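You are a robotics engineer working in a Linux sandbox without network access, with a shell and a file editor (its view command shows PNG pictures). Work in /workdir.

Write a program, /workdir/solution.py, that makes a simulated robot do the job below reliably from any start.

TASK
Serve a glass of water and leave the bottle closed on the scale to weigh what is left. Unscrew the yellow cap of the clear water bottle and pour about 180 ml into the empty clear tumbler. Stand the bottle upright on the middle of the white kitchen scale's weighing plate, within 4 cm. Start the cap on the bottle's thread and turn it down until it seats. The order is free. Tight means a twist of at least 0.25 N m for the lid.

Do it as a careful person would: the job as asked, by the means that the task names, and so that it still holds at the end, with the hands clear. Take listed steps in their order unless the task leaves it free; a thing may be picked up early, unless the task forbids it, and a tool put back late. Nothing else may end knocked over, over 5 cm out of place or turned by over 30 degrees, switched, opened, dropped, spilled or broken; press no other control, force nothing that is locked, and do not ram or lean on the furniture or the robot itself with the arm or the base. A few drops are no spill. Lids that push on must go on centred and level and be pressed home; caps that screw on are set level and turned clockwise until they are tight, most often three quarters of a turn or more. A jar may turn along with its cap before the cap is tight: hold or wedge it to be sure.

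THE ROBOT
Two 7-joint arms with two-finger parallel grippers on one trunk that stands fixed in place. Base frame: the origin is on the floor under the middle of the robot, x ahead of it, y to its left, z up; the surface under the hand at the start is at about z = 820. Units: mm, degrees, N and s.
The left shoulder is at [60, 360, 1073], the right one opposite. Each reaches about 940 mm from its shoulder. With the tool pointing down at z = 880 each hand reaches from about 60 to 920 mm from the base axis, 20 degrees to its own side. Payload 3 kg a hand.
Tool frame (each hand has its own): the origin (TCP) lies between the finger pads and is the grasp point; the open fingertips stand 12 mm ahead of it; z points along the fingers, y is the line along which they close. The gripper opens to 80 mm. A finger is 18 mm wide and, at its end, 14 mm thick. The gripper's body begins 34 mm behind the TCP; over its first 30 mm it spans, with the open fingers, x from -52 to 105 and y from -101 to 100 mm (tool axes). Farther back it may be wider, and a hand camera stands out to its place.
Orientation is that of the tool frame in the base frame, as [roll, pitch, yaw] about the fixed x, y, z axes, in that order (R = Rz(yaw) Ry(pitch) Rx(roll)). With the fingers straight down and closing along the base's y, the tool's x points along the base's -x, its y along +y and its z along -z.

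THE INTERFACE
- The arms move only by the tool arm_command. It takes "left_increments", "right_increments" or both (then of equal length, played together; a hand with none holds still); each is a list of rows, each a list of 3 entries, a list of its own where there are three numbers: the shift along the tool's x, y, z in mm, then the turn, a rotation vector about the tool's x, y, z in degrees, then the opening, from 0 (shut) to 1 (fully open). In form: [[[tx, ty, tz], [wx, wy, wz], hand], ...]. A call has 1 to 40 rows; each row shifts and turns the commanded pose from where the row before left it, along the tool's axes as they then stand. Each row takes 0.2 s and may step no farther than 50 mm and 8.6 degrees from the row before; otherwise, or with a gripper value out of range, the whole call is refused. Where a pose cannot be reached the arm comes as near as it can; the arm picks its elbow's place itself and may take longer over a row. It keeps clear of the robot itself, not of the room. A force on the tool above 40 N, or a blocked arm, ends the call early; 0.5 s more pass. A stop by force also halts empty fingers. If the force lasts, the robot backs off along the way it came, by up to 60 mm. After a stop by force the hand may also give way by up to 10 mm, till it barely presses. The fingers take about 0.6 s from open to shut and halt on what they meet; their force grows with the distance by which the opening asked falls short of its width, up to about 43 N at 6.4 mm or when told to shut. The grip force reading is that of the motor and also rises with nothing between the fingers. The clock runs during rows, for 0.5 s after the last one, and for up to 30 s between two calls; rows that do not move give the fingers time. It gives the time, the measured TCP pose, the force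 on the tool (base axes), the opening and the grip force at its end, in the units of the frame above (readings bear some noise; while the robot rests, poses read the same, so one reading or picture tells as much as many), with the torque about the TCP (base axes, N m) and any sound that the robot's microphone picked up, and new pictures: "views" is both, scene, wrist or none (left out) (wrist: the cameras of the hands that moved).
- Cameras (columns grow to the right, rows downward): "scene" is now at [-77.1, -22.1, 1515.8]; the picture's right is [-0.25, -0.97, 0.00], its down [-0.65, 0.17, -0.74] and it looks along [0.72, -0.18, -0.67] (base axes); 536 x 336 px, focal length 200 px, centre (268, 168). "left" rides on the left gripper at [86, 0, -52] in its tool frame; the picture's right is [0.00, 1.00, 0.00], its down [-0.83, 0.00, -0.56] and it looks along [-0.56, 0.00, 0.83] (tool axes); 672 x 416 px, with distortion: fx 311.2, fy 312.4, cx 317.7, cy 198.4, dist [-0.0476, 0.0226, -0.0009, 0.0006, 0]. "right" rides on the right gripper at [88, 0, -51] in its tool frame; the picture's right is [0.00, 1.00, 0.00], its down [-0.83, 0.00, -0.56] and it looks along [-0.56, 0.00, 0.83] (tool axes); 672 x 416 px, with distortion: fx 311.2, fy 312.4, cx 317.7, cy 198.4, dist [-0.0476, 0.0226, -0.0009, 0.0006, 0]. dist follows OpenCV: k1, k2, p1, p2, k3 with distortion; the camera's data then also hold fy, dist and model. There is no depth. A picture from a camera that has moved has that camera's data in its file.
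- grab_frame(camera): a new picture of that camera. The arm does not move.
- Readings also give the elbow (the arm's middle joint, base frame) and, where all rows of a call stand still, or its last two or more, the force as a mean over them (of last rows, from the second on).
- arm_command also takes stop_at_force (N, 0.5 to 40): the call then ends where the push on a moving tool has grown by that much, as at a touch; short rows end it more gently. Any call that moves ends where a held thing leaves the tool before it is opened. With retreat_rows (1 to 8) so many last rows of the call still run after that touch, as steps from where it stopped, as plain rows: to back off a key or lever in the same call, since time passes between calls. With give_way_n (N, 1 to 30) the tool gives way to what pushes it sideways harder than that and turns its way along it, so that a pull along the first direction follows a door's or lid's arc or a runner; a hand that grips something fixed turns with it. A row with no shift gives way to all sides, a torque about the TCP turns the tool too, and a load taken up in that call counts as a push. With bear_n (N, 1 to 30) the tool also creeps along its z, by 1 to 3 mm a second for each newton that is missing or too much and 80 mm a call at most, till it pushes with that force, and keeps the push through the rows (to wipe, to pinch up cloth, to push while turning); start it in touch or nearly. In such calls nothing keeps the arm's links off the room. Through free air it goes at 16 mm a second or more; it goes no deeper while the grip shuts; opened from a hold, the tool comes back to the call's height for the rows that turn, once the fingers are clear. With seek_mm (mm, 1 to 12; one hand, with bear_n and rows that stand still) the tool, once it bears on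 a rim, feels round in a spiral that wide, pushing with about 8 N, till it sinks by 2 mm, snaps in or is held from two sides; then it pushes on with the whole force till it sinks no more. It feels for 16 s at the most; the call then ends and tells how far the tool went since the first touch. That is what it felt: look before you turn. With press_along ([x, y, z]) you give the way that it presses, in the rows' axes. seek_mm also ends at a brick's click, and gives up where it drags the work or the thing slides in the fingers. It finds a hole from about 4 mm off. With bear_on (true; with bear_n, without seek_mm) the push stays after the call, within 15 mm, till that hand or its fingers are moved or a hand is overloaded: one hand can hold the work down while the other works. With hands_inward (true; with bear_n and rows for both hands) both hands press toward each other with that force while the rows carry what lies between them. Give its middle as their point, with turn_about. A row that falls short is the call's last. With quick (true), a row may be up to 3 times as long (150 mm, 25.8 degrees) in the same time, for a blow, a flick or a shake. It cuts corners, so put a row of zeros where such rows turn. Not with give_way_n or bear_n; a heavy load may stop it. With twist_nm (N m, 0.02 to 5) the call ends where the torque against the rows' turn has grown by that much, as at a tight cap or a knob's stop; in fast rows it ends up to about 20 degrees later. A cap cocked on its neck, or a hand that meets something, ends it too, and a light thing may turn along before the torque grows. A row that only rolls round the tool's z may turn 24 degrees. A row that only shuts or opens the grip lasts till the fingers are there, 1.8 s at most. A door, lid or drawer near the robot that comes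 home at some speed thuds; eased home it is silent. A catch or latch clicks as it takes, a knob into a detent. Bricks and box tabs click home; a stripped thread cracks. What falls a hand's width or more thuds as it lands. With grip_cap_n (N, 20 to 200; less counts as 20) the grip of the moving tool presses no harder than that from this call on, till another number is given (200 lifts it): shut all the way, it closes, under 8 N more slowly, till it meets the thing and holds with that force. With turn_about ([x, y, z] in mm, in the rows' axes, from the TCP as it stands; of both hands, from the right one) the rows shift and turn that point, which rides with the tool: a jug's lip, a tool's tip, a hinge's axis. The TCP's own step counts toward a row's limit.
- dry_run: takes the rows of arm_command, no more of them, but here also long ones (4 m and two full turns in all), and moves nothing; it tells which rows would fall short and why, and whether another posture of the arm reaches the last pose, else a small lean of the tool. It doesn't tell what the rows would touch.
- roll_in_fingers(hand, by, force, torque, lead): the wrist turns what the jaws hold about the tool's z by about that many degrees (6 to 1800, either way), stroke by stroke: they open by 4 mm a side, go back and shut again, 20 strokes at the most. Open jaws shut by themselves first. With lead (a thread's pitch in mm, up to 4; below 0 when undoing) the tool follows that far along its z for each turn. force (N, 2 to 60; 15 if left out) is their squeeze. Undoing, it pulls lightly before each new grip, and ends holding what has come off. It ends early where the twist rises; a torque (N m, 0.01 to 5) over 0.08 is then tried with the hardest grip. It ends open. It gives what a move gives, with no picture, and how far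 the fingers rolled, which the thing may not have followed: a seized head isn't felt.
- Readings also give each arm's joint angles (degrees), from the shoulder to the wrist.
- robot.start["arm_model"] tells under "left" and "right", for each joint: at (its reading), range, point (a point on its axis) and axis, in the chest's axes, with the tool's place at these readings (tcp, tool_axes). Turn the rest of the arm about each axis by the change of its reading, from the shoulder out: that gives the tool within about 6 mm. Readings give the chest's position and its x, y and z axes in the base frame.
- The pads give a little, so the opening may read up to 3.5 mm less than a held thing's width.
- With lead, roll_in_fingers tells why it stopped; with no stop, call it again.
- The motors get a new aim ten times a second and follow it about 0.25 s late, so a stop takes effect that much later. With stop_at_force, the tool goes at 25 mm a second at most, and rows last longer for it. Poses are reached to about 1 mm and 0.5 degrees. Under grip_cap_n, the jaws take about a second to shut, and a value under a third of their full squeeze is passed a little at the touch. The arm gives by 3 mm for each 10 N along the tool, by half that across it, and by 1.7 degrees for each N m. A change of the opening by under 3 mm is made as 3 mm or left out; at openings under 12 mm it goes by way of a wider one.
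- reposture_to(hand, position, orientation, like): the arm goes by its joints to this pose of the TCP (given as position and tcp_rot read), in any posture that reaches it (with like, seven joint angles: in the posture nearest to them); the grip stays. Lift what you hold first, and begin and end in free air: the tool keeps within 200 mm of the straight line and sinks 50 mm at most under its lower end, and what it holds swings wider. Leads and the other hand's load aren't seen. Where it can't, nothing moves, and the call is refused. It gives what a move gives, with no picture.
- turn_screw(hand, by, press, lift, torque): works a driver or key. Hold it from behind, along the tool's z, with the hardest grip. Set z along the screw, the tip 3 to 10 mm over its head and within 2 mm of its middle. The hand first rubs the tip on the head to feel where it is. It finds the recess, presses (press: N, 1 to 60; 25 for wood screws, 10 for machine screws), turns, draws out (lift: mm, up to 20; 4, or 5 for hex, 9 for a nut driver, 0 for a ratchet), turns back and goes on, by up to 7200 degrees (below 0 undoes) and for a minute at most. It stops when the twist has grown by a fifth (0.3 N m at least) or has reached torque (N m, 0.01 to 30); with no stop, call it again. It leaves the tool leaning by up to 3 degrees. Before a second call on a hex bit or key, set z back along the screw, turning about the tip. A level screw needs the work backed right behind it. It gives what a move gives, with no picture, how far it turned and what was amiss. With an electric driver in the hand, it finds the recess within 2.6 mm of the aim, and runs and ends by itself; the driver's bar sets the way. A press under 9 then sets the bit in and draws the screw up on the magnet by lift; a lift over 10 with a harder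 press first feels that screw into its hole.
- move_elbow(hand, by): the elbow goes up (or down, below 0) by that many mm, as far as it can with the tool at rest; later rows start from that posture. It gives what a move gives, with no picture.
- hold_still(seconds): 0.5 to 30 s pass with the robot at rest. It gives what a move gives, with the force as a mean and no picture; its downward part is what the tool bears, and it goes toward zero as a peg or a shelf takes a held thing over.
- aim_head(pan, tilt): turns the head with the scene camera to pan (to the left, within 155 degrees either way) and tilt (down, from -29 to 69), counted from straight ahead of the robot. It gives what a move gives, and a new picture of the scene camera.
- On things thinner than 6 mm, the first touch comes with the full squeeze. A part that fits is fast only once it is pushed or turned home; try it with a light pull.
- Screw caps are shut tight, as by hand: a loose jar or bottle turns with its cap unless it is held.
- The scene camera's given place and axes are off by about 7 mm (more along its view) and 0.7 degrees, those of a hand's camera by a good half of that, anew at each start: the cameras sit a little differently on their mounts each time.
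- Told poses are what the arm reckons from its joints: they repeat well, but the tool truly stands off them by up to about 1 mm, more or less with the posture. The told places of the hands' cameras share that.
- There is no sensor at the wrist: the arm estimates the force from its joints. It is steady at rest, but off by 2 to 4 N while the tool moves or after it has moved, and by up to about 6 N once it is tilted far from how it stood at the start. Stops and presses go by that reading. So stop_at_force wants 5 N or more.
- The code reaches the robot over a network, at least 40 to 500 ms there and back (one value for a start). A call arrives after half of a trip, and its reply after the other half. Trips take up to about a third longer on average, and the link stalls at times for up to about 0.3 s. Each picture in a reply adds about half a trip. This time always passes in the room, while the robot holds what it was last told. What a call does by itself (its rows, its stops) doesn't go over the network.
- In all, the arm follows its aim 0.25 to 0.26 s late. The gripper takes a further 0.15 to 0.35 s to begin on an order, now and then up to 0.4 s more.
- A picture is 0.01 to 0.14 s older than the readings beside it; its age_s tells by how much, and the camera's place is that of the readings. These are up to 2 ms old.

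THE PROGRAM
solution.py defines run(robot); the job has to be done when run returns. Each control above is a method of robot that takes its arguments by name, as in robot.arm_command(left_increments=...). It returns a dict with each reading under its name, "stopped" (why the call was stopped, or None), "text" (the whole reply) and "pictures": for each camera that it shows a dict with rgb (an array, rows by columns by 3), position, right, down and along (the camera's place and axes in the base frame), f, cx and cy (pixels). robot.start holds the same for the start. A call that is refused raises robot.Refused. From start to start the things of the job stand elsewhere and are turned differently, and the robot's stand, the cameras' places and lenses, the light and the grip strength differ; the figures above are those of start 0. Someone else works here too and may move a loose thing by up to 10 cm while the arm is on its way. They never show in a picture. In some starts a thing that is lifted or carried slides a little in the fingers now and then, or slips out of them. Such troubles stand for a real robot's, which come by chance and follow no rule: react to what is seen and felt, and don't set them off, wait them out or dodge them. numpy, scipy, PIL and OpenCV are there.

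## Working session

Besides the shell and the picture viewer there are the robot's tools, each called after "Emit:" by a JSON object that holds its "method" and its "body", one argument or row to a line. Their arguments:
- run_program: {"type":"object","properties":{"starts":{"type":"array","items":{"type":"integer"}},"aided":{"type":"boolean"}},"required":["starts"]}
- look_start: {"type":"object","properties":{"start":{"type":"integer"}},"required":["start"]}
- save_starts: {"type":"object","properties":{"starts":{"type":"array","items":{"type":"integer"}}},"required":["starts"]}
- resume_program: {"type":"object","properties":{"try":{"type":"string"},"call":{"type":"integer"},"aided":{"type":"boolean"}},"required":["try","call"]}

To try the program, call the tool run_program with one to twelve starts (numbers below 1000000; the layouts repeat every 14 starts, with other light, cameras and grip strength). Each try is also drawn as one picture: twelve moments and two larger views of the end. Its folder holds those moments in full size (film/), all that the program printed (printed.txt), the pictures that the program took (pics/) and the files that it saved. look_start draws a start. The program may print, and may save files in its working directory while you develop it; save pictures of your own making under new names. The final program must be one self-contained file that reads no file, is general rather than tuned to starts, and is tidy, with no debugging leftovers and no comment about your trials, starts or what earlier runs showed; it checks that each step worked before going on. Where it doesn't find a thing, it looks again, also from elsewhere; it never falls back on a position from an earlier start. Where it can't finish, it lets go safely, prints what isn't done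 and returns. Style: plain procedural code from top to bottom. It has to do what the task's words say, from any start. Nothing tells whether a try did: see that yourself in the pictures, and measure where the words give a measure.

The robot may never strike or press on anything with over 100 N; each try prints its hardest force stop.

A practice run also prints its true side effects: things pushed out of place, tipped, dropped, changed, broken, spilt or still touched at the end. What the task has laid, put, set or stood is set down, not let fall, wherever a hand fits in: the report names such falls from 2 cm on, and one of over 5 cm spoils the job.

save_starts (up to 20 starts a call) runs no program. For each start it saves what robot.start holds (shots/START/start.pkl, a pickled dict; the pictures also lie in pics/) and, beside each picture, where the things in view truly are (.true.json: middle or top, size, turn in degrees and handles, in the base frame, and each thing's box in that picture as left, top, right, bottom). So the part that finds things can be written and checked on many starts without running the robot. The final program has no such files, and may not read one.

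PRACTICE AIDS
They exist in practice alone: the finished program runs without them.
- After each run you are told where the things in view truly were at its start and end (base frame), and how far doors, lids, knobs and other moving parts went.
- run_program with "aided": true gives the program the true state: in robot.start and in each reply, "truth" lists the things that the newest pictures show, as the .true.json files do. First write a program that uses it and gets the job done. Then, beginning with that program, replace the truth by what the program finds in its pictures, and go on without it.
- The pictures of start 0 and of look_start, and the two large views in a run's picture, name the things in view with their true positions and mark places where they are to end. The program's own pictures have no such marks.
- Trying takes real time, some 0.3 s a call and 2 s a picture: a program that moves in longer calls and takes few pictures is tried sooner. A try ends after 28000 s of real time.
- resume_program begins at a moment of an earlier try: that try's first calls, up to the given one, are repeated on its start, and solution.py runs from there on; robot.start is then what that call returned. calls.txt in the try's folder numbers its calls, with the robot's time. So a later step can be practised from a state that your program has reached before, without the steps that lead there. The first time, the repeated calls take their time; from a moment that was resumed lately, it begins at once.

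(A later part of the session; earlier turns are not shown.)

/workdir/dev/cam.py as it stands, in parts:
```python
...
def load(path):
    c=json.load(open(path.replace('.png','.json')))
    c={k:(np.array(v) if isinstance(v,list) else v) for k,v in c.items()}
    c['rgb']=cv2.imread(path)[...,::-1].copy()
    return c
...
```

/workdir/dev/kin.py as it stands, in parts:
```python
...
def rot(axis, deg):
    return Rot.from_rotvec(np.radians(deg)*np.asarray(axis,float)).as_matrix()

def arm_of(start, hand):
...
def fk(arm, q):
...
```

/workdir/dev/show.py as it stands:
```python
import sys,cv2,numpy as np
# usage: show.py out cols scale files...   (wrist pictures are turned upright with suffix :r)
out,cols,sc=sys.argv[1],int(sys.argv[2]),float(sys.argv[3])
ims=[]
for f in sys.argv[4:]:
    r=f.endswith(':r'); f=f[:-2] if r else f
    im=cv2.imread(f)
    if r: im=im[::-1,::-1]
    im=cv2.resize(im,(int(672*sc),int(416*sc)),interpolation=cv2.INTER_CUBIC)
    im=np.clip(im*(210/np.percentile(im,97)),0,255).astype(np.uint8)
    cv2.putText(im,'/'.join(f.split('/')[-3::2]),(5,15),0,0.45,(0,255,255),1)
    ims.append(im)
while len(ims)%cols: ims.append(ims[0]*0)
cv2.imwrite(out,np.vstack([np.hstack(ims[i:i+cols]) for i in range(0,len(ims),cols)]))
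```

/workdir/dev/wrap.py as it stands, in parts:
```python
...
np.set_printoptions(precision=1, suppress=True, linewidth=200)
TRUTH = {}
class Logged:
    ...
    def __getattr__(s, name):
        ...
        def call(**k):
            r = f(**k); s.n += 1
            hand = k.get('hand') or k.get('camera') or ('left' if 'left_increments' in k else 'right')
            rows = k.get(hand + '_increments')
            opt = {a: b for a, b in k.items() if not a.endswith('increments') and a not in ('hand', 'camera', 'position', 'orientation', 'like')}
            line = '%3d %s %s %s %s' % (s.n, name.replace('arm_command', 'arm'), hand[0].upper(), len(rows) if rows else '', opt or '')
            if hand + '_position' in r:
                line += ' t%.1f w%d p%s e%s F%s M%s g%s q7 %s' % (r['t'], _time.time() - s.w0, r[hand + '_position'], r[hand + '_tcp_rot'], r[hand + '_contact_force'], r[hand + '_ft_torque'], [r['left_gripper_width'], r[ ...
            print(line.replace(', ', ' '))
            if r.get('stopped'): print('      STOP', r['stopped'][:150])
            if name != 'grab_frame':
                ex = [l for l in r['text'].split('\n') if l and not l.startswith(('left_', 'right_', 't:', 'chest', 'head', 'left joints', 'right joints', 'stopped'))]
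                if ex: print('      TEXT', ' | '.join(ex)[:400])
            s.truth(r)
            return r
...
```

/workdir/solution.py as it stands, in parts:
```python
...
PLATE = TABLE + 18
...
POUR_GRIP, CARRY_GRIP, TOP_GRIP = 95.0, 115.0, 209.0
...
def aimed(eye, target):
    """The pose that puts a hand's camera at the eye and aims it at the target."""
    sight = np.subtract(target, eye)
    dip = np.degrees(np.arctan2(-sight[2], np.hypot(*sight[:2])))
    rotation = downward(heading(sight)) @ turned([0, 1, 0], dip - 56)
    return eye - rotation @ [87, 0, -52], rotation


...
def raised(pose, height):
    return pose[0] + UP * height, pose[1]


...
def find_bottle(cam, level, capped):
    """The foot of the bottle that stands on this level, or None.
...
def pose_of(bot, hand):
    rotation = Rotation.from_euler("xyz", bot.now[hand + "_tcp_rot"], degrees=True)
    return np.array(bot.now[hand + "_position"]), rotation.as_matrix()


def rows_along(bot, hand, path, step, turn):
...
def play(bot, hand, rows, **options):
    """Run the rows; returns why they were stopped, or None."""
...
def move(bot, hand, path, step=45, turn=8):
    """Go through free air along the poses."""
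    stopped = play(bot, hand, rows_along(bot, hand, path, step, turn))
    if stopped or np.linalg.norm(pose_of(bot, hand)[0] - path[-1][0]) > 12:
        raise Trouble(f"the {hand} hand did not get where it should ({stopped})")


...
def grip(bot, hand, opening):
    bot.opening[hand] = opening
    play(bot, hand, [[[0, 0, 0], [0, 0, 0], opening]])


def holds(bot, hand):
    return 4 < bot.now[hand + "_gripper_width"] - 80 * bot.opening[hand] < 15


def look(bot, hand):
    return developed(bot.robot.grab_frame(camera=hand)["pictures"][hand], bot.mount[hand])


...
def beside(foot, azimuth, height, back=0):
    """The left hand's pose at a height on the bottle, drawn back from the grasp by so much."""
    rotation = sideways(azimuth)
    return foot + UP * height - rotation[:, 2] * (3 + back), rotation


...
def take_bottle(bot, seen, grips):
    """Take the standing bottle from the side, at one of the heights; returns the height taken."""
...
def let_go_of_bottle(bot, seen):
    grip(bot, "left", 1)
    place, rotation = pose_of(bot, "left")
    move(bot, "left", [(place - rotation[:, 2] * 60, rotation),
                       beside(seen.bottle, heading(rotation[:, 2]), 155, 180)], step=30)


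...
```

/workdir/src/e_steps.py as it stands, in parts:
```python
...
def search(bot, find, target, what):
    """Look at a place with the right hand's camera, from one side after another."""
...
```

View /workdir/z.png

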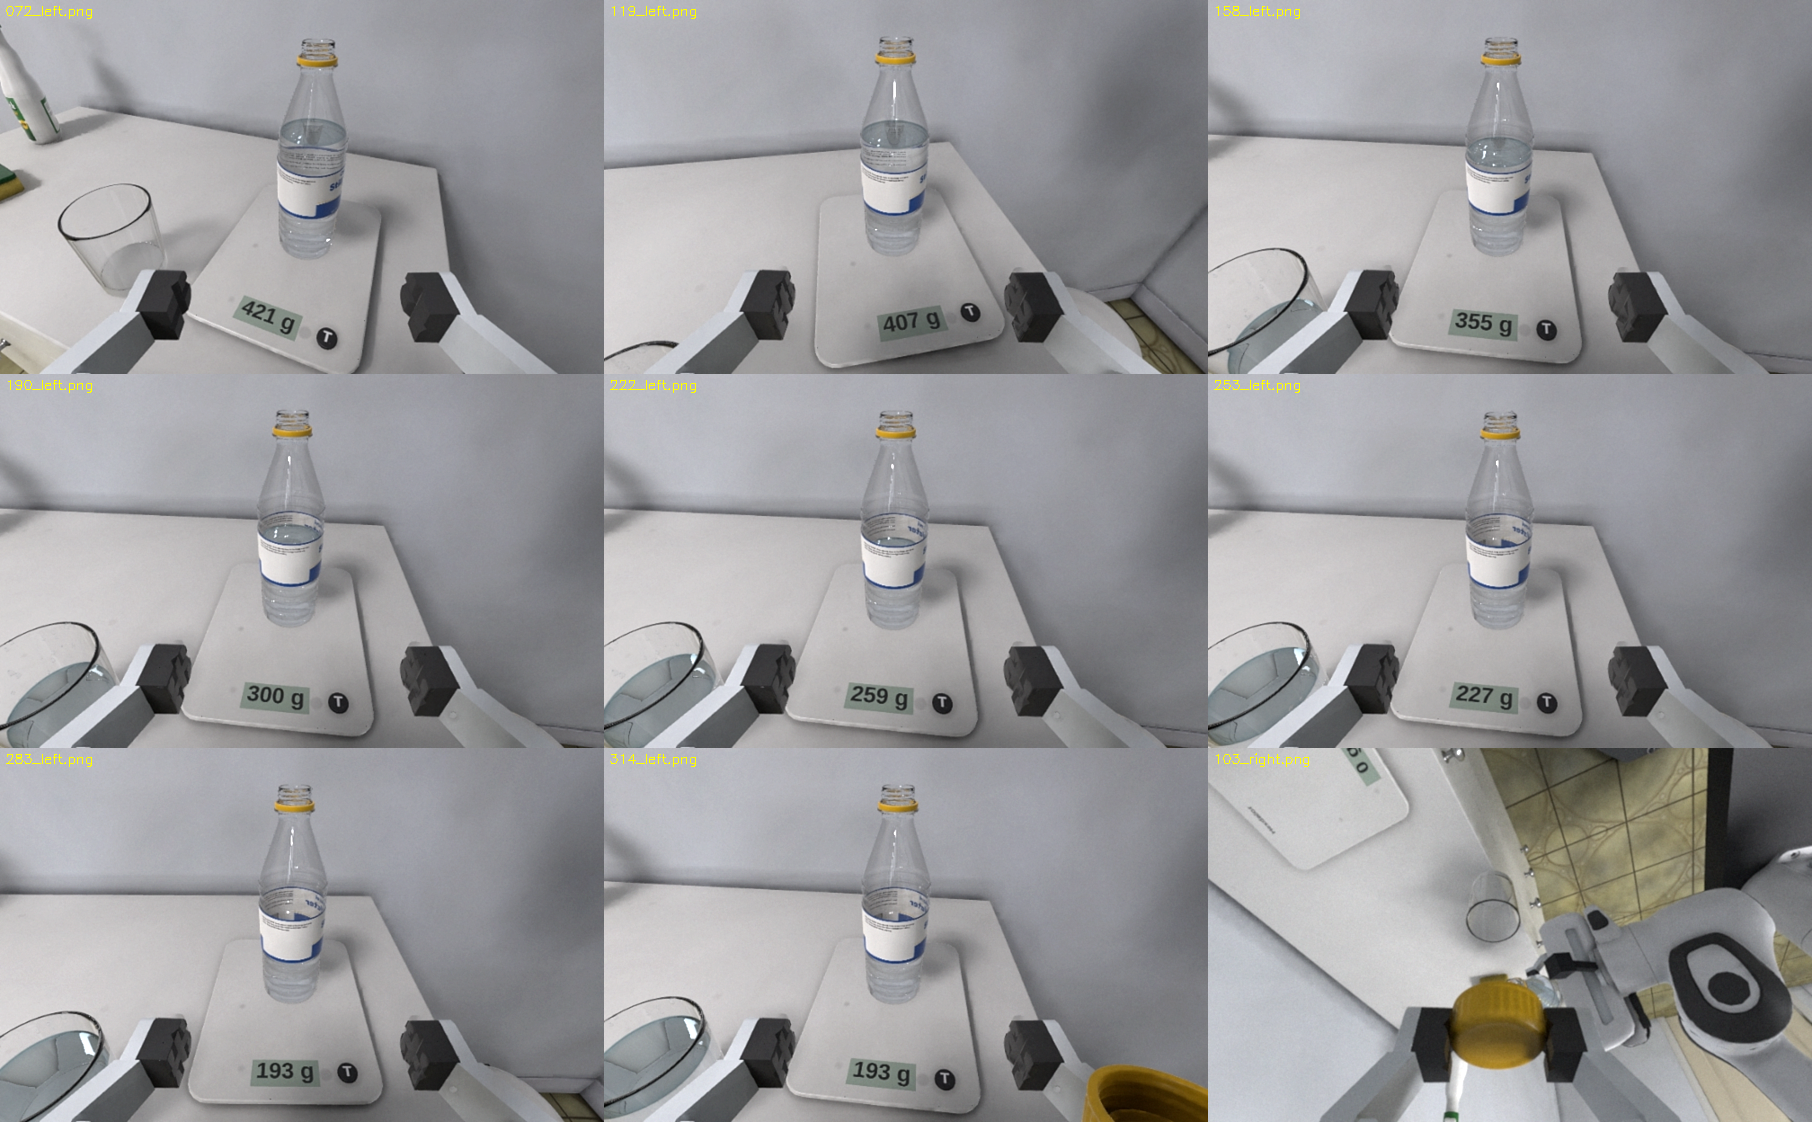

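```bash
cd /workdir; ls runs/00[2-9]*/pics | grep -v json | tr '\n' ' '; echo; cat runs/003_start0/calls.txt | head -40
```

```text
runs/002_start0/pics: 000_left.png 000_right.png 000_scene.png 004_left.png 005_scene.png 007_right.png 010_right.png 012_right.png 013_left.png 021_right.png  runs/003_start0/pics: 000_left.png 000_right.png 000_scene.png 013_right.png 018_right.png 023_right.png 026_right.png 029_right.png 032_right.png 035_right.png 037_right.png  runs/004_start0/pics: 038_scene.png 045_right.png 047_right.png 049_right.png 052_right.png 054_right.png 056_right.png 059_right.png 061_right.png 063_right.png 066_right.png 068_right.png 070_right.png 073_right.png 075_right.png 077_right.png 080_right.png 082_right.png 084_right.png 086_right.png 089_right.png 091_right.png 093_right.png 095_right.png 098_right.png 100_right.png 102_right.png 104_right.png 107_right.png 109_right.png  runs/005_start0/pics: 118_right.png 121_right.png 124_right.png 131_right.png 143_right.png 145_right.png  runs/007_start0/pics: 117_right.png 119_right.png 122_right.png 136_right.png 138_right.png 142_right.png 144_right.png  runs/008_start1/pics: 000_left.png 000_right.png 000_scene.png 004_left.png 005_right.png 012_left.png 014_left.png 016_right.png 023_right.png 029_left.png  runs/008_start12/pics: 000_left.png 000_right.png 000_scene.png 004_left.png 005_right.png 012_left.png 014_left.png 016_right.png 023_right.png 029_left.png  runs/009_start22/pics: 000_left.png 000_right.png 000_scene.png 004_left.png 005_right.png 010_left.png 012_left.png 022_right.png 028_left.png 031_left.png 034_left.png 038_left.png 041_left.png 047_right.png 050_right.png 
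1 3.8 s reposture_to
2 5.8 s arm_command
3 8.0 s arm_command
4 10.7 s arm_command
5 12.7 s arm_command
6 15.3 s arm_command
7 18.7 s arm_command
8 20.1 s arm_command
9 22.3 s arm_command
10 22.7 s grab_frame
11 24.7 s arm_command
12 25.7 s arm_command
13 29.1 s arm_command
14 29.4 s grab_frame
15 32.4 s arm_command
16 34.4 s arm_command
17 36.7 s arm_command
18 37.0 s grab_frame
19 39.5 s arm_command
20 39.8 s grab_frame
21 58.6 s roll_in_fingers
22 58.9 s grab_frame
23 84.1 s roll_in_fingers
24 84.4 s grab_frame
25 107.5 s roll_in_fingers
26 107.9 s grab_frame
27 109.6 s arm_command
28 109.9 s grab_frame
```

```bash
cd /workdir; sed -i "s|            print(line.replace(', ', ' '))|            if JOINTS and hand + '_position' in r: line += ' Q%s E%s' % (r[hand + '_joint angles'], r[hand + '_elbow'])\n            print(line.replace(', ', ' '))|; s|^TRUTH = {}|TRUTH = {}; JOINTS = True|" dev/wrap.py
cat > dev/e10.py <<'EOF'
def run(robot):
    bot = SimpleNamespace(robot=robot, now=robot.start, opening={"left": 50/80, "right": 22/80}, mount=MOUNT)
    seen = SimpleNamespace(bottle=np.array([741,-166,838.]), glass=np.array([646,-16,911.]), scale=(np.array([644.,-182,838]),np.eye(3)), spray=np.array([842,442,1025.]), open=True)
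    grip(bot, "right", 22/80); grip(bot, "left", 50/80)
    look(bot, "left"); look(bot, "right")
    display = seen.scale[0]
    move(bot, "right", [aimed(display + [-130, -290, 420], display + [100, 30, 230])])
    look(bot, "right")
    for k in range(8):
        st = play(bot, "left", rows_along(bot, "left", [raised(pose_of(bot, "left"), 10)], 10, 5))
        if st or not holds(bot, "left"): break
    look(bot, "left")
    let_go_of_bottle(bot, seen)
    seen.bottle = find_bottle(look(bot, "left"), PLATE, False)
    take_bottle(bot, seen, (POUR_GRIP,))
    look(bot, "left")
    for k in range(3):
        st = play(bot, "left", rows_along(bot, "left", [raised(pose_of(bot, "left"), 45)], 15, 5))
        look(bot, "left"); look(bot, "right")
    foot = seen.bottle
    for az in (-20, -10, 0, 10, 20, 35, 50):
        move(bot, "left", [beside(foot, az, 95 + 135)])
    look(bot, "left"); look(bot, "right")
    robot.aim_head(pan=-10, tilt=35)
MOUNT={h:np.array(v) for h,v in {'left': [-4.626, -1.875, -1.715, 0.029, -0.442, -0.738], 'right': [-1.658, 3.915, 6.228, -0.049, -0.067, -0.07]}.items()}
EOF
cat src/[a-e]_*.py dev/e10.py dev/wrap.py > solution.py
```

```text
(no output)
```

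Emit:
{"method": "resume_program", "body": {
  "try": "009_start22",
  "call": 50,
  "aided": true
}}

```text
start 22: the program ran to its end; ended at 125 s after 48 calls; force stops 0; side effects: water is still touched; water/cap is still touched; picture: runs/012_start22/film.png
truly, at the start (base frame, mm): water bottle middle [789.0, 122.0, 926.0], turned 20.0 degrees; tumbler middle [648.0, -13.0, 866.0], turned -97.0 degrees; kitchen scale pan top [747.0, -180.0, 838.0], turned -90.0 degrees; kitchen scale tare button middle [643.0, -235.0, 839.0], slid to -0.0 (shut 0.0, open 2.0); kitchen scale middle [729.0, -180.0, 829.0], turned -90.0 degrees; lid middle [789.0, 122.0, 1030.0], turned 20.0 degrees
truly, at the end (base frame, mm): water bottle middle [731.0, -152.0, 1079.0], turned 10.0 degrees; tumbler middle [648.0, -13.0, 866.0], turned -97.0 degrees; kitchen scale pan top [747.0, -180.0, 838.0], turned -90.0 degrees; lid middle [575.0, -388.0, 1253.0], turned 150.0 degrees; kitchen scale middle [729.0, -180.0, 829.0], turned -90.0 degrees; kitchen scale tare button middle [643.0, -235.0, 839.0], slid to -0.0 (shut 0.0, open 2.0)
truly, parts that move: kitchen scale tare button slides from 0 (shut) to 2 (open) mm: -0 at the start, -0 to -0 on the way, -0 at the end; top chest drawer slides from 0 (shut) to 343 (open) mm: 0 at the start, 0 to 0 on the way, 0 at the end
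5.1] M[-0.34 0.19 -0.43] g[59.4 30.6] q7 -71.0 Q[48.6 62.8 5.2 46.4 -97.1 83.5 -71.0] E[265.0 116.0 1143.9]
      TRUE water bottle [731.0, -154.0, 1079.0] 6.0 0
 37 grab_frame L  
 38 grab_frame R  
 39 arm L 7  t114.4 w71 p[727.5 -152.4 1067.6] e[-92.6 -89.8 -107.1] F[-0.8 2.6 -4.5] M[-0.31 0.24 -0.15] g[59.4 30.6] q7 -31.5 Q[35.9 38.0 4.6 83.3 -146.0 37.2 -31.5] E[266.0 202.0 1270.8]
      TRUE water bottle [731.0, -154.0, 1079.0] -45.0 0
 40 arm L 2  t115.7 w73 p[727.5 -152.0 1068.0] e[7.9 -90.0 162.2] F[-1.0 2.2 -3.7] M[-0.42 0.4 -0.26] g[59.4 30.6] q7 -41.7 Q[38.5 38.9 4.2 83.0 -131.6 44.8 -41.7] E[261.9 192.1 1267.1]
      TRUE water bottle [731.0, -153.0, 1080.0] -35.0 0
 41 arm L 2  t117.1 w76 p[727.9 -153.8 1068.2] e[-24.7 -89.9 -155.6] F[-0.7 1.7 -3.3] M[-0.43 0.47 -0.15] g[59.4 30.6] q7 -49.6 Q[40.8 41.5 4.7 80.1 -120.6 53.7 -49.6] E[261.0 178.0 1255.2]
      TRUE water bottle [732.0, -154.0, 1080.0] -25.0 0
 42 arm L 2  t118.3 w78 p[727.3 -153.1 1068.7] e[152.9 -89.8 37.2] F[-1.2 2.3 -3.9] M[-0.45 0.49 -0.29] g[59.4 30.6] q7 -56.5 Q[42.8 45.3 5.8 74.6 -110.8 63.6 -56.5] E[260.9 161.8 1237.0]
      TRUE water bottle [731.0, -153.0, 1080.0] -15.0 0
 43 arm L 2  t119.5 w80 p[727.5 -155.4 1067.7] e[117.2 -89.7 82.7] F[0.3 1.9 -2.5] M[-0.56 0.42 -0.21] g[59.4 30.6] q7 -62.3 Q[45.1 51.6 6.6 64.9 -104.0 73.5 -62.3] E[264.0 142.0 1205.0]
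      TRUE water bottle [731.0, -154.0, 1079.0] -5.0 1
      TRUE lid [575.0, -388.0, 1254.0] 150.0 30
 44 arm L 2  t121.2 w82 p[727.5 -153.5 1067.8] e[-54.8 -89.5 -90.3] F[0.5 1.2 -4.3] M[-0.39 0.32 -0.22] g[59.4 30.6] q7 -77.8 Q[49.5 72.5 6.8 30.3 -97.4 88.0 -77.8] E[264.0 106.1 1090.1]
      TRUE water bottle [731.0, -151.0, 1079.0] 10.0 0
      TRUE lid [575.0, -388.0, 1253.0] 150.0 30
 45 arm L 2  t122.2 w84 p[727.6 -153.6 1067.9] e[-58.7 -89.5 -86.4] F[0.5 1.3 -4.4] M[-0.36 0.28 -0.25] g[59.4 30.6] q7 -77.8 Q[49.4 72.5 6.9 30.3 -97.4 88.0 -77.8] E[264.0 106.1 1090.1]
      TEXT left hand out of reach, approached as far as the arm can: row 1 (row 1: the arm is stretched; short by 2.0 mm and 8.0 degrees)
      TRUE water bottle [731.0, -152.0, 1079.0] 10.0 0
 46 grab_frame L  
      TRUE water bottle [731.0, -152.0, 1080.0] 10.0 0
 47 grab_frame R  
 48 aim_head R  {'pan': -10 'tilt': 35} t124.7 w88 p[573.1 -390.4 1257.6] e[-179.9 30.3 -125.9] F[2.0 1.4 0.2] M[-0.19 0.35 0.1] g[59.4 30.6] q7 -71.9 Q[-2.6 -17.0 -8.4 115.5 26.5 69.7 -71.9] E[44.9 -371.1 1399.0]
      TRUE water bottle [731.0, -152.0, 1079.0] 10.0 0
```

```bash
cd /workdir; cut -c1-260 runs/012_start22/printed.txt | head -90; cd runs/012_start22/pics; ls *.png | tr '\n' ' '; python /workdir/dev/show.py /workdir/z.png 3 0.9 $(ls *.png | head -15)
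```

```text
      TRUE water bottle [741.0, -166.0, 944.0] 4.0 0
      TRUE tumbler [648.0, -13.0, 866.0] -97.0 0
      TRUE lid [644.0, -357.0, 1149.0] 168.0 17
  1 arm R 1  t76.2 w3 p[644.0 -358.7 1153.2] e[179.9 17.1 -108.3] F[1.1 1.5 0.3] M[-0.15 0.25 0.15] g[57.9 30.6] q7 -82.5 Q[0.6 1.3 -5.4 106.5 18.0 69.1 -82.5] E[149.2 -366.9 1387.0]
  2 arm L 1  t77.2 w5 p[737.3 -167.3 933.1] e[44.7 -90.0 155.4] F[-1.0 2.0 -0.7] M[-0.36 0.43 -0.23] g[57.9 30.6] q7 -58.5 Q[46.6 70.4 5.5 50.0 -105.5 74.1 -58.5] E[278.0 117.9 1101.9]
  3 grab_frame L  
  4 grab_frame R  
  5 arm R 3  t79.6 w12 p[573.0 -390.3 1257.3] e[-180.0 30.3 -126.0] F[1.6 1.8 -0.5] M[-0.14 0.26 0.05] g[57.9 30.6] q7 -71.8 Q[-2.6 -17.0 -8.4 115.6 26.5 69.7 -71.8] E[44.9 -371.1 1399.0]
      TRUE water bottle [742.0, -166.0, 945.0] 5.0 0
      TRUE lid [575.0, -388.0, 1253.0] 150.0 30
  6 grab_frame R  
      TRUE water bottle [742.0, -166.0, 944.0] 4.0 0
      TRUE lid [574.0, -388.0, 1254.0] 150.0 30
  7 arm L 1  t81.3 w15 p[737.2 -167.1 943.1] e[43.2 -90.0 156.9] F[-0.5 2.3 -4.7] M[-0.47 0.27 -0.46] g[57.9 30.6] q7 -58.8 Q[46.6 69.0 5.4 51.1 -105.2 74.0 -58.8] E[277.0 119.1 1109.1]
      TRUE water bottle [742.0, -166.0, 955.0] 5.0 0
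      TRUE lid [575.0, -388.0, 1253.0] 150.0 30
  8 arm L 1  t82.3 w17 p[737.4 -166.9 951.8] e[-153.7 -89.8 -6.2] F[0.0 2.2 -5.0] M[-0.42 0.25 -0.23] g[57.9 30.6] q7 -59.2 Q[46.5 67.8 5.4 52.1 -104.9 73.9 -59.2] E[276.9 120.1 1117.0]
      TRUE water bottle [742.0, -166.0, 963.0] 5.0 0
  9 arm L 1  t83.6 w19 p[737.8 -167.1 962.3] e[-126.1 -90.0 -33.8] F[-0.7 2.4 -5.2] M[-0.41 0.3 -0.15] g[57.9 30.6] q7 -59.8 Q[44.8 66.7 8.6 53.1 -107.6 75.1 -59.8] E[280.0 124.0 1122.9]
      TRUE water bottle [742.0, -166.0, 974.0] 5.0 0
 10 arm L 1  t84.7 w22 p[737.7 -166.6 972.0] e[-133.9 -90.0 -26.0] F[-1.4 1.9 -4.2] M[-0.37 0.4 -0.31] g[57.9 30.6] q7 -60.2 Q[44.8 65.5 8.6 53.9 -107.3 75.0 -60.2] E[278.9 124.9 1130.0]
      TRUE water bottle [742.0, -165.0, 984.0] 5.0 0
 11 arm L 1  t85.7 w24 p[737.9 -167.0 982.6] e[-163.5 -89.9 3.6] F[-1.2 1.6 -6.1] M[-0.35 0.17 -0.17] g[57.9 30.6] q7 -60.7 Q[44.8 64.3 8.6 54.5 -107.0 74.9 -60.7] E[279.1 125.9 1136.2]
      TRUE water bottle [742.0, -166.0, 994.0] 5.0 0
 12 arm L 1  t86.9 w27 p[737.8 -167.1 992.0] e[-136.7 -89.9 -23.2] F[-0.8 1.6 -6.4] M[-0.25 0.11 -0.32] g[57.9 30.6] q7 -61.2 Q[44.7 63.3 8.5 55.1 -106.8 74.8 -61.2] E[278.0 126.9 1142.0]
      TRUE water bottle [742.0, -166.0, 1004.0] 5.0 0
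 13 arm L 1  t87.9 w29 p[737.6 -167.4 1002.2] e[-150.8 -89.9 -9.0] F[-1.8 1.7 -5.5] M[-0.5 0.23 -0.3] g[57.9 30.6] q7 -61.8 Q[44.7 62.2 8.5 55.6 -106.5 74.6 -61.8] E[276.9 128.2 1148.0]
      TRUE water bottle [742.0, -166.0, 1014.0] 5.0 0
 14 arm L 1  t89.4 w32 p[737.9 -167.5 1013.9] e[156.1 -90.0 44.0] F[-1.0 2.3 0.0] M[-0.4 0.29 -0.37] g[49.5 30.6] q7 -62.3 Q[44.7 61.2 8.5 55.9 -106.2 74.5 -62.3] E[276.0 129.0 1154.1]
      STOP stopped in row 1 (left hand): the held thing left the tool; the commanded pose is now the measured one
      TRUE water bottle [735.0, -160.0, 945.0] 3.0 3
 15 grab_frame L  
      TRUE water bottle [735.0, -160.0, 945.0] 4.0 3
 16 arm L 1  t91.3 w36 p[737.9 -167.4 1013.8] e[-18.1 -90.0 -141.8] F[-0.6 1.7 -0.9] M[-0.46 0.27 -0.35] g[79.6 30.6] q7 -62.3 Q[44.7 61.1 8.5 56.0 -106.2 74.5 -62.3] E[276.0 129.0 1154.1]
      TRUE water bottle [732.0, -156.0, 944.0] 5.0 0
 17 arm L 8  t93.7 w38 p[568.7 -229.3 992.9] e[167.0 -90.0 33.0] F[0.0 0.0 -2.3] M[-0.33 0.23 -0.02] g[79.6 30.6] q7 -54.6 Q[57.0 52.7 10.7 73.6 -100.6 89.8 -54.6] E[210.8 100.1 1199.9]
 18 grab_frame L  
      TRUE kitchen scale pan [747.0, -180.0, 838.0] -90.0 None
 19 dry_run L 3 
      TEXT left hand would fall short: row 2, 3 (row 2: joint 5 at its end (1 is at the shoulder); short by 80.0 mm and 0.0 degrees; no clear posture reaches the last pose from here; it does with the tool turned by [0.0, 0.0, -30.0] degrees about the base axes
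 20 dry_run L 3 
      TEXT left hand would fall short: row 1, 2, 3 (row 1: the arm is stretched; short by 36.0 mm and 5.0 degrees; no clear posture reaches the last pose from here; it does with the tool turned by [0.0, 0.0, -30.0] degrees about the base axes)
 21 dry_run L 3 
      TEXT every row is in reach
   CHOSE (np.float64(30.648128370967804), 95.0) 26.8
 22 arm L 4  t97.0 w43 p[668.1 -188.5 1092.8] e[18.3 -90.0 -167.3] F[1.2 0.9 -0.7] M[-0.43 0.24 -0.04] g[79.6 30.6] q7 -70.8 Q[52.7 58.0 7.8 51.5 -96.8 90.2 -70.8] E[240.0 105.0 1170.9]
 23 grab_frame L  
   SEEN bottle [ 730.6 -153.2  838. ]
 24 arm L 2  t98.8 w45 p[668.0 -189.9 1008.7] e[83.8 -89.7 126.6] F[-0.5 0.7 1.4] M[-0.47 0.27 -0.18] g[79.6 30.6] q7 -64.9 Q[51.9 64.9 9.7 50.5 -99.4 90.5 -64.9] E[246.8 99.0 1132.8]
      TRUE lid [575.0, -388.0, 1254.0] 150.0 30
 25 grab_frame L  
      TRUE lid [575.0, -388.0, 1253.0] 150.0 30
   SEEN bottle [ 729.5 -153.6  838. ]
 26 arm L 3  t100.9 w48 p[676.0 -185.0 932.9] e[138.8 -90.0 71.8] F[-1.0 0.9 -0.4] M[-0.3 0.39 -0.19] g[79.6 30.6] q7 -63.2 Q[52.5 75.4 8.1 41.9 -99.2 89.3 -63.2] E[248.9 94.0 1074.0]
      TRUE lid [575.0, -388.0, 1254.0] 150.0 30
 27 arm L 4  t102.5 w50 p[727.7 -155.3 933.0] e[-109.3 -89.9 -40.1] F[-1.1 0.2 -0.5] M[-0.47 0.31 -0.2] g[79.6 30.6] q7 -66.7 Q[48.8 80.3 6.5 33.2 -99.6 83.8 -66.7] E[267.0 109.1 1045.0]
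 28 arm L 1  t104.0 w51 p[727.7 -155.5 933.1] e[-89.0 -89.9 -60.4] F[0.0 -0.3 0.6] M[-0.49 0.29 -0.25] g[59.2 30.6] q7 -66.6 Q[48.8 80.3 6.4 33.3 -99.6 83.8 -66.6] E[267.0 109.0 1045.9]
      TRUE water bottle [731.0, -154.0, 945.0] 6.0 0
      TRUE lid [575.0, -388.0, 1253.0] 150.0 30
 29 grab_frame L  
 30 arm L 3  t106.0 w55 p[728.2 -155.0 977.2] e[-122.9 -89.8 -26.5] F[-1.6 2.4 -6.3] M[-0.24 0.16 -0.37] g[59.4 30.6] q7 -66.4 Q[48.5 72.0 5.9 41.9 -98.7 83.9 -66.4] E[269.1 110.1 1092.1]
      TRUE water bottle [731.0, -153.0, 989.0] 6.0 0
 31 grab_frame L  
      TRUE water bottle [731.0, -154.0, 989.0] 6.0 0
 32 grab_frame R  
 33 arm L 3  t108.5 w60 p[728.1 -155.4 1022.3] e[-117.1 -89.8 -32.4] F[-0.7 1.9 -5.3] M[-0.25 0.23 -0.31] g[59.4 30.6] q7 -68.2 Q[48.5 66.7 5.5 45.4 -97.9 83.8 -68.2] E[267.9 112.9 1123.0]
      TRUE water bottle [731.0, -154.0, 1034.0] 6.0 0
 34 grab_frame L  
 35 grab_frame R  
 36 arm L 3  t110.9 w65 p[728.4 -155.6 1067.3] e[-113.1 -89.8 -36.4] F[1.0 3.3 -5.1] M[-0.34 0.19 -0.43] g[59.4 30.6] q7 -71.0 Q[48.6 62.8 5.2 46.4 -97.1 83.5 -71.0] E[265.0 116.0 1143.9]
      TRUE water bottle [731.0, -154.0, 1079.0] 6.0 0
 37 grab_frame L  
 38 grab_frame R  
 39 arm L 7  t114.4 w71 p[727.5 -152.4 1067.6] e[-92.6 -89.8 -107.1] F[-0.8 2.6 -4.5] M[-0.31 0.24 -0.15] g[59.4 30.6] q7 -31.5 Q[35.9 38.0 4.6 83.3 -146.0 37.2 -31.5] E[266.0 202.0 1270.8]
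      TRUE water bottle [731.0, -154.0, 1079.0] -45.0 0
 40 arm L 2  t115.7 w73 p[727.5 -152.0 1068.0] e[7.9 -90.0 162.2] F[-1.0 2.2 -3.7] M[-0.42 0.4 -0.26] g[59.4 30.6] q7 -41.7 Q[38.5 38.9 4.2 83.0 -131.6 44.8 -41.7] E[261.9 192.1 1267.1]
      TRUE water bottle [731.0, -153.0, 1080.0] -35.0 0
 41 arm L 2  t117.1 w76 p[727.9 -153.8 1068.2] e[-24.7 -89.9 -155.6] F[-0.7 1.7 -3.3] M[-0.43 0.47 -0.15] g[59.4 30.6] q7 -49.6 Q[40.8 41.5 4.7 80.1 -120.6 53.7 -49.6] E[261.0 178.0 1255.2]
      TRUE water bottle [732.0, -154.0, 1080.0] -25.0 0
 42 arm L 2  t118.3 w78 p[727.3 -153.1 1068.7] e[152.9 -89.8 37.2] F[-1.2 2.3 -3.9] M[-0.45 0.49 -0.29] g[59.4 30.6] q7 -56.5 Q[42.8 45.3 5.8 74.6 -110.8 63.6 -56.5] E[260.9 161.8 1237.0]
      TRUE water bottle [731.0, -153.0, 1080.0] -15.0 0
 43 arm L 2  t119.5 w80 p[727.5 -155.4 1067.7] e[117.2 -89.7 82.7] F[0.3 1.9 -2.5] M[-0.56 0.42 -0.21] g[59.4 30.6] q7 -62.3 Q[45.1 51.6 6.6 64.9 -104.0 73.5 -62.3] E[264.0 142.0 1205.0]
      TRUE water bottle [731.0, -154.0, 1079.0] -5.0 1
      TRUE lid [575.0, -388.0, 1254.0] 150.0 30
 44 arm L 2  t121.2 w82 p[727.5 -153.5 1067.8] e[-54.8 -89.5 -90.3] F[0.5 1.2 -4.3] M[-0.39 0.32 -0.22] g[59.4 30.6] q7 -77.8 Q[49.5 72.5 6.8 30.3 -97.4 88.0 -77.8] E[264.0 106.1 1090.1]
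      TRUE water bottle [731.0, -151.0, 1079.0] 10.0 0
      TRUE lid [575.0, -388.0, 1253.0] 150.0 30
 45 arm L 2  t122.2 w84 p[727.6 -153.6 1067.9] e[-58.7 -89.5 -86.4] F[0.5 1.3 -4.4] M[-0.36 0.28 -0.25] g[59.4 30.6] q7 -77.8 Q[49.4 72.5 6.9 30.3 -97.4 88.0 -77.8] E[264.0 106.1 1090.1]
      TEXT left hand out of reach, approached as far as the arm can: row 1 (row 1: the arm is stretched; short by 2.0 mm and 8.0 degrees)
      TRUE water bottle [731.0, -152.0, 1079.0] 10.0 0
068_left.png 069_right.png 071_right.png 082_left.png 086_left.png 091_left.png 094_left.png 098_left.png 101_left.png 102_right.png 104_left.png 105_right.png 108_left.png 109_right.png 118_left.png 119_right.png 120_scene.png 
```

View /workdir/z.png

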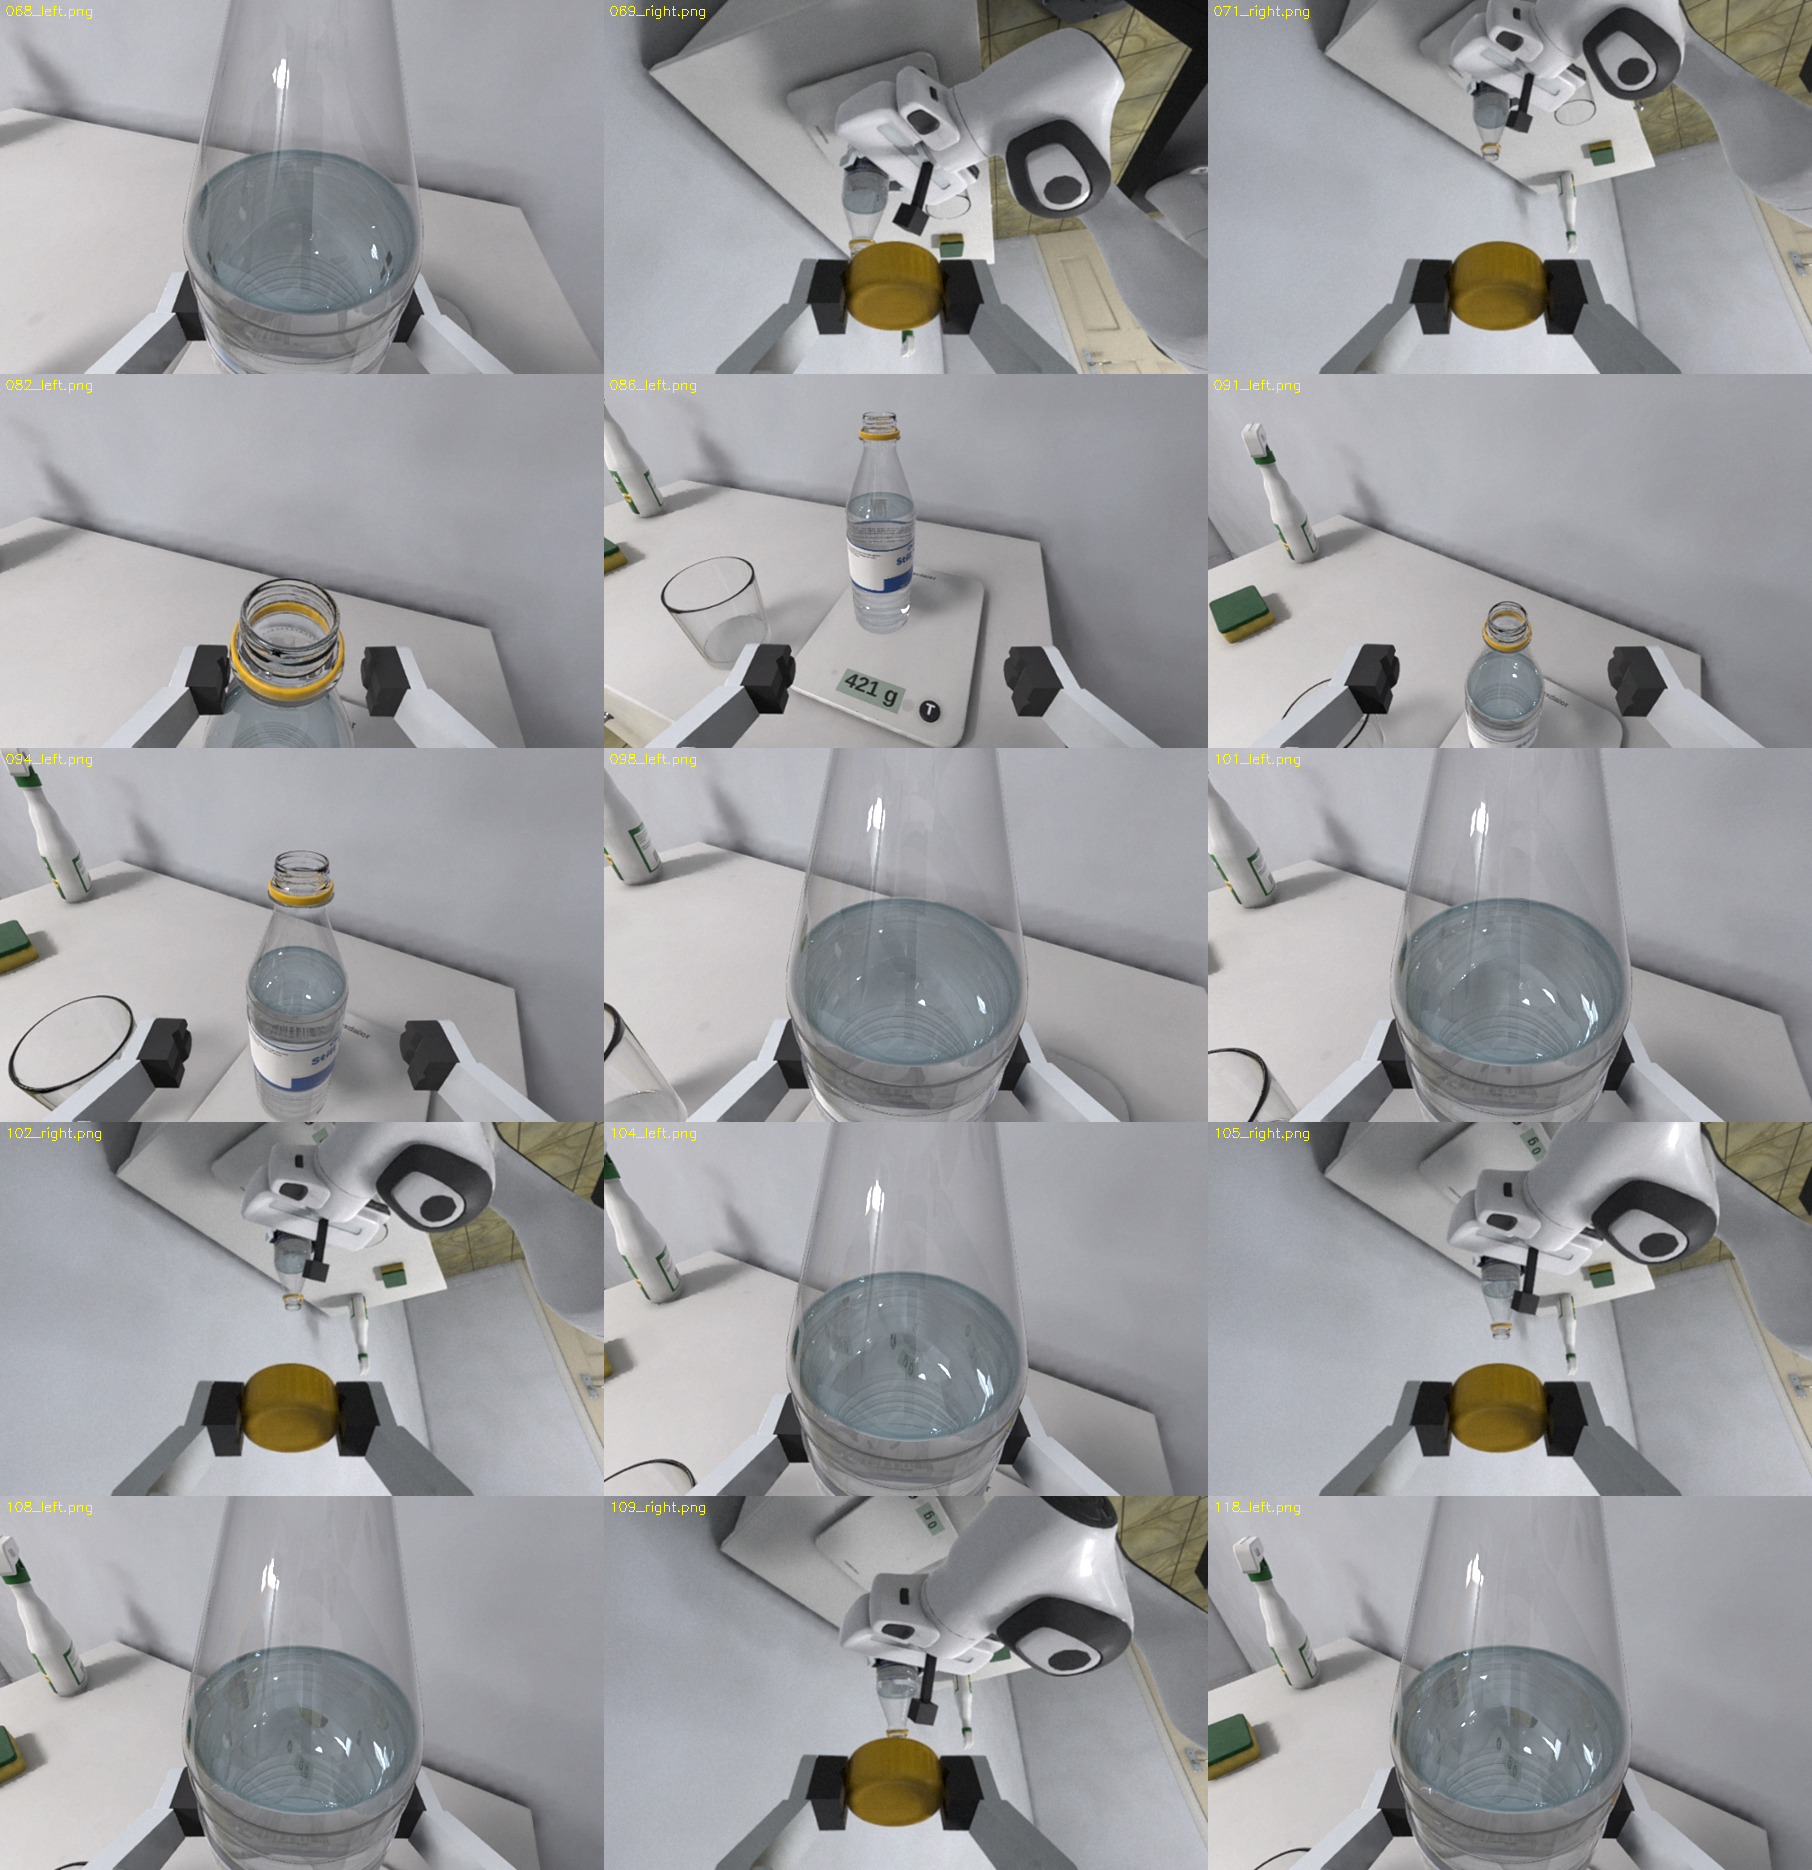

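```bash
cd /workdir; cat > dev/t13.py <<'EOF'
import sys,re,pickle; sys.path.insert(0,'dev')
from kin import *
np.set_printoptions(precision=0,suppress=True,linewidth=200)
s=pickle.load(open('shots/22/start.pkl','rb')); arm=arm_of(s,'left')
for l in open('runs/012_start22/printed.txt'):
    m=re.search(r'arm L.*Q\[(.*?)\] E\[(.*?)\]',l)
    if not m: continue
    q=np.array(m[1].split(),float); E=np.array(m[2].split(),float)
    p,T,P,A=fk(arm,q); p=p[0];T=T[0];P=P[0]
    az=np.degrees(np.arctan2(T[1,2],T[0,2]))
    F=rot([0,0,1],az)
    print(l[:3],p,'az %.0f'%az,'j7',(P[6]-p)@F,'j6',(P[5]-p)@F,'ax6',100*A[0,5]@F,'j5',(P[4]-p)@F,'elbow',(E-p)@F, 'fore',100*A[0,4]@F)
EOF
python dev/t13.py | awk 'NR==1||NR>9'; cd runs/012_start22; python /workdir/dev/show.py /workdir/z.png 2 1.3 pics/119_right.png pics/120_scene.png $(ls film/*.png | sed -n '1p;8p'); ls film
```

```text
  2 [ 737. -168.  934.] az 20 j7 [-100.   -0.    0.] j6 [-207.   75.   46.] ax6 [  0. -52.  85.] j5 [-207.   75.   46.] elbow [-333.  426.  168.] fore [-27.  82.  50.]
 16 [ 737. -168. 1014.] az 20 j7 [-100.   -0.    0.] j6 [-207.   78.   41.] ax6 [  0. -46.  89.] j5 [-207.   78.   41.] elbow [-332.  437.  140.] fore [-27.  85.  45.]
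 17 [ 569. -229.  993.] az 20 j7 [-100.   -0.   -0.] j6 [-207.   72.   51.] ax6 [ -0. -58.  82.] j5 [-207.   72.   51.] elbow [-223.  432.  207.] fore [-0. 82. 58.]
 22 [ 668. -188. 1094.] az 31 j7 [-100.   -0.    0.] j6 [-207.   83.   29.] ax6 [  0. -33.  94.] j5 [-207.   83.   29.] elbow [-215.  472.   77.] fore [ 0. 94. 33.]
 24 [ 668. -190. 1009.] az 30 j7 [-100.   -0.    0.] j6 [-207.   80.   37.] ax6 [  0. -42.  91.] j5 [-207.   80.   37.] elbow [-217.  463.  123.] fore [ 1. 91. 42.]
 26 [ 676. -185.  933.] az 31 j7 [-100.   -0.   -0.] j6 [-207.   78.   40.] ax6 [ -0. -45.  89.] j5 [-207.   78.   40.] elbow [-225.  458.  141.] fore [-1. 89. 45.]
 27 [ 728. -156.  934.] az 31 j7 [-100.   -0.    0.] j6 [-207.   81.   35.] ax6 [  0. -40.  92.] j5 [-207.   81.   35.] elbow [-262.  462.  111.] fore [-11.  91.  40.]
 28 [ 728. -155.  933.] az 31 j7 [-100.   -0.   -0.] j6 [-207.   81.   35.] ax6 [ -0. -40.  92.] j5 [-207.   81.   35.] elbow [-262.  462.  113.] fore [-11.  91.  40.]
 30 [ 728. -155.  978.] az 31 j7 [-100.   -0.    0.] j6 [-207.   80.   36.] ax6 [  0. -40.  91.] j5 [-207.   80.   36.] elbow [-260.  462.  114.] fore [-11.  91.  40.]
 33 [ 728. -155. 1022.] az 31 j7 [-100.   -0.    0.] j6 [-207.   82.   33.] ax6 [  0. -38.  93.] j5 [-207.   82.   33.] elbow [-260.  465.  101.] fore [-11.  92.  37.]
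 36 [ 728. -156. 1068.] az 31 j7 [-100.   -0.    0.] j6 [-207.   83.   29.] ax6 [  0. -33.  94.] j5 [-207.   83.   29.] elbow [-261.  469.   76.] fore [-11.  94.  33.]
 39 [ 728. -152. 1068.] az -20 j7 [-100.   -0.    0.] j6 [-207.   46.   75.] ax6 [  0. -86.  52.] j5 [-207.   46.   75.] elbow [-554.  177.  203.] fore [-80.  31.  52.]
 40 [ 727. -153. 1069.] az -10 j7 [-100.   -0.    0.] j6 [-207.   59.   66.] ax6 [  0. -75.  67.] j5 [-207.   59.   66.] elbow [-518.  259.  198.] fore [-71.  47.  53.]
 41 [ 727. -154. 1069.] az -0 j7 [-100.   -0.   -0.] j6 [-207.   67.   57.] ax6 [ -0. -65.  76.] j5 [-207.   67.   57.] elbow [-468.  330.  187.] fore [-59.  61.  52.]
 42 [ 727. -153. 1069.] az 10 j7 [-100.   -0.    1.] j6 [-207.   73.   49.] ax6 [  0. -55.  83.] j5 [-207.   73.   49.] elbow [-404.  392.  168.] fore [-44.  75.  49.]
 43 [ 727. -156. 1068.] az 20 j7 [-100.   -0.    0.] j6 [-207.   78.   41.] ax6 [  0. -46.  89.] j5 [-207.   78.   41.] elbow [-335.  437.  137.] fore [-28.  85.  44.]
 44 [ 727. -154. 1068.] az 35 j7 [-100.   -0.   -0.] j6 [-207.   86.   18.] ax6 [ -1. -22.  98.] j5 [-207.   86.   18.] elbow [-231.  478.   22.] fore [-4. 98. 22.]
 45 [ 728. -154. 1068.] az 35 j7 [-100.   -0.   -0.] j6 [-207.   86.   18.] ax6 [ -0. -22.  98.] j5 [-207.   86.   18.] elbow [-231.  478.   22.] fore [-4. 98. 22.]
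00_72s.png
01_77s.png
02_82s.png
03_88s.png
04_94s.png
05_99s.png
06_99s.png
07_104s.png
08_111s.png
09_117s.png
10_125s.png
11_125s.png
```

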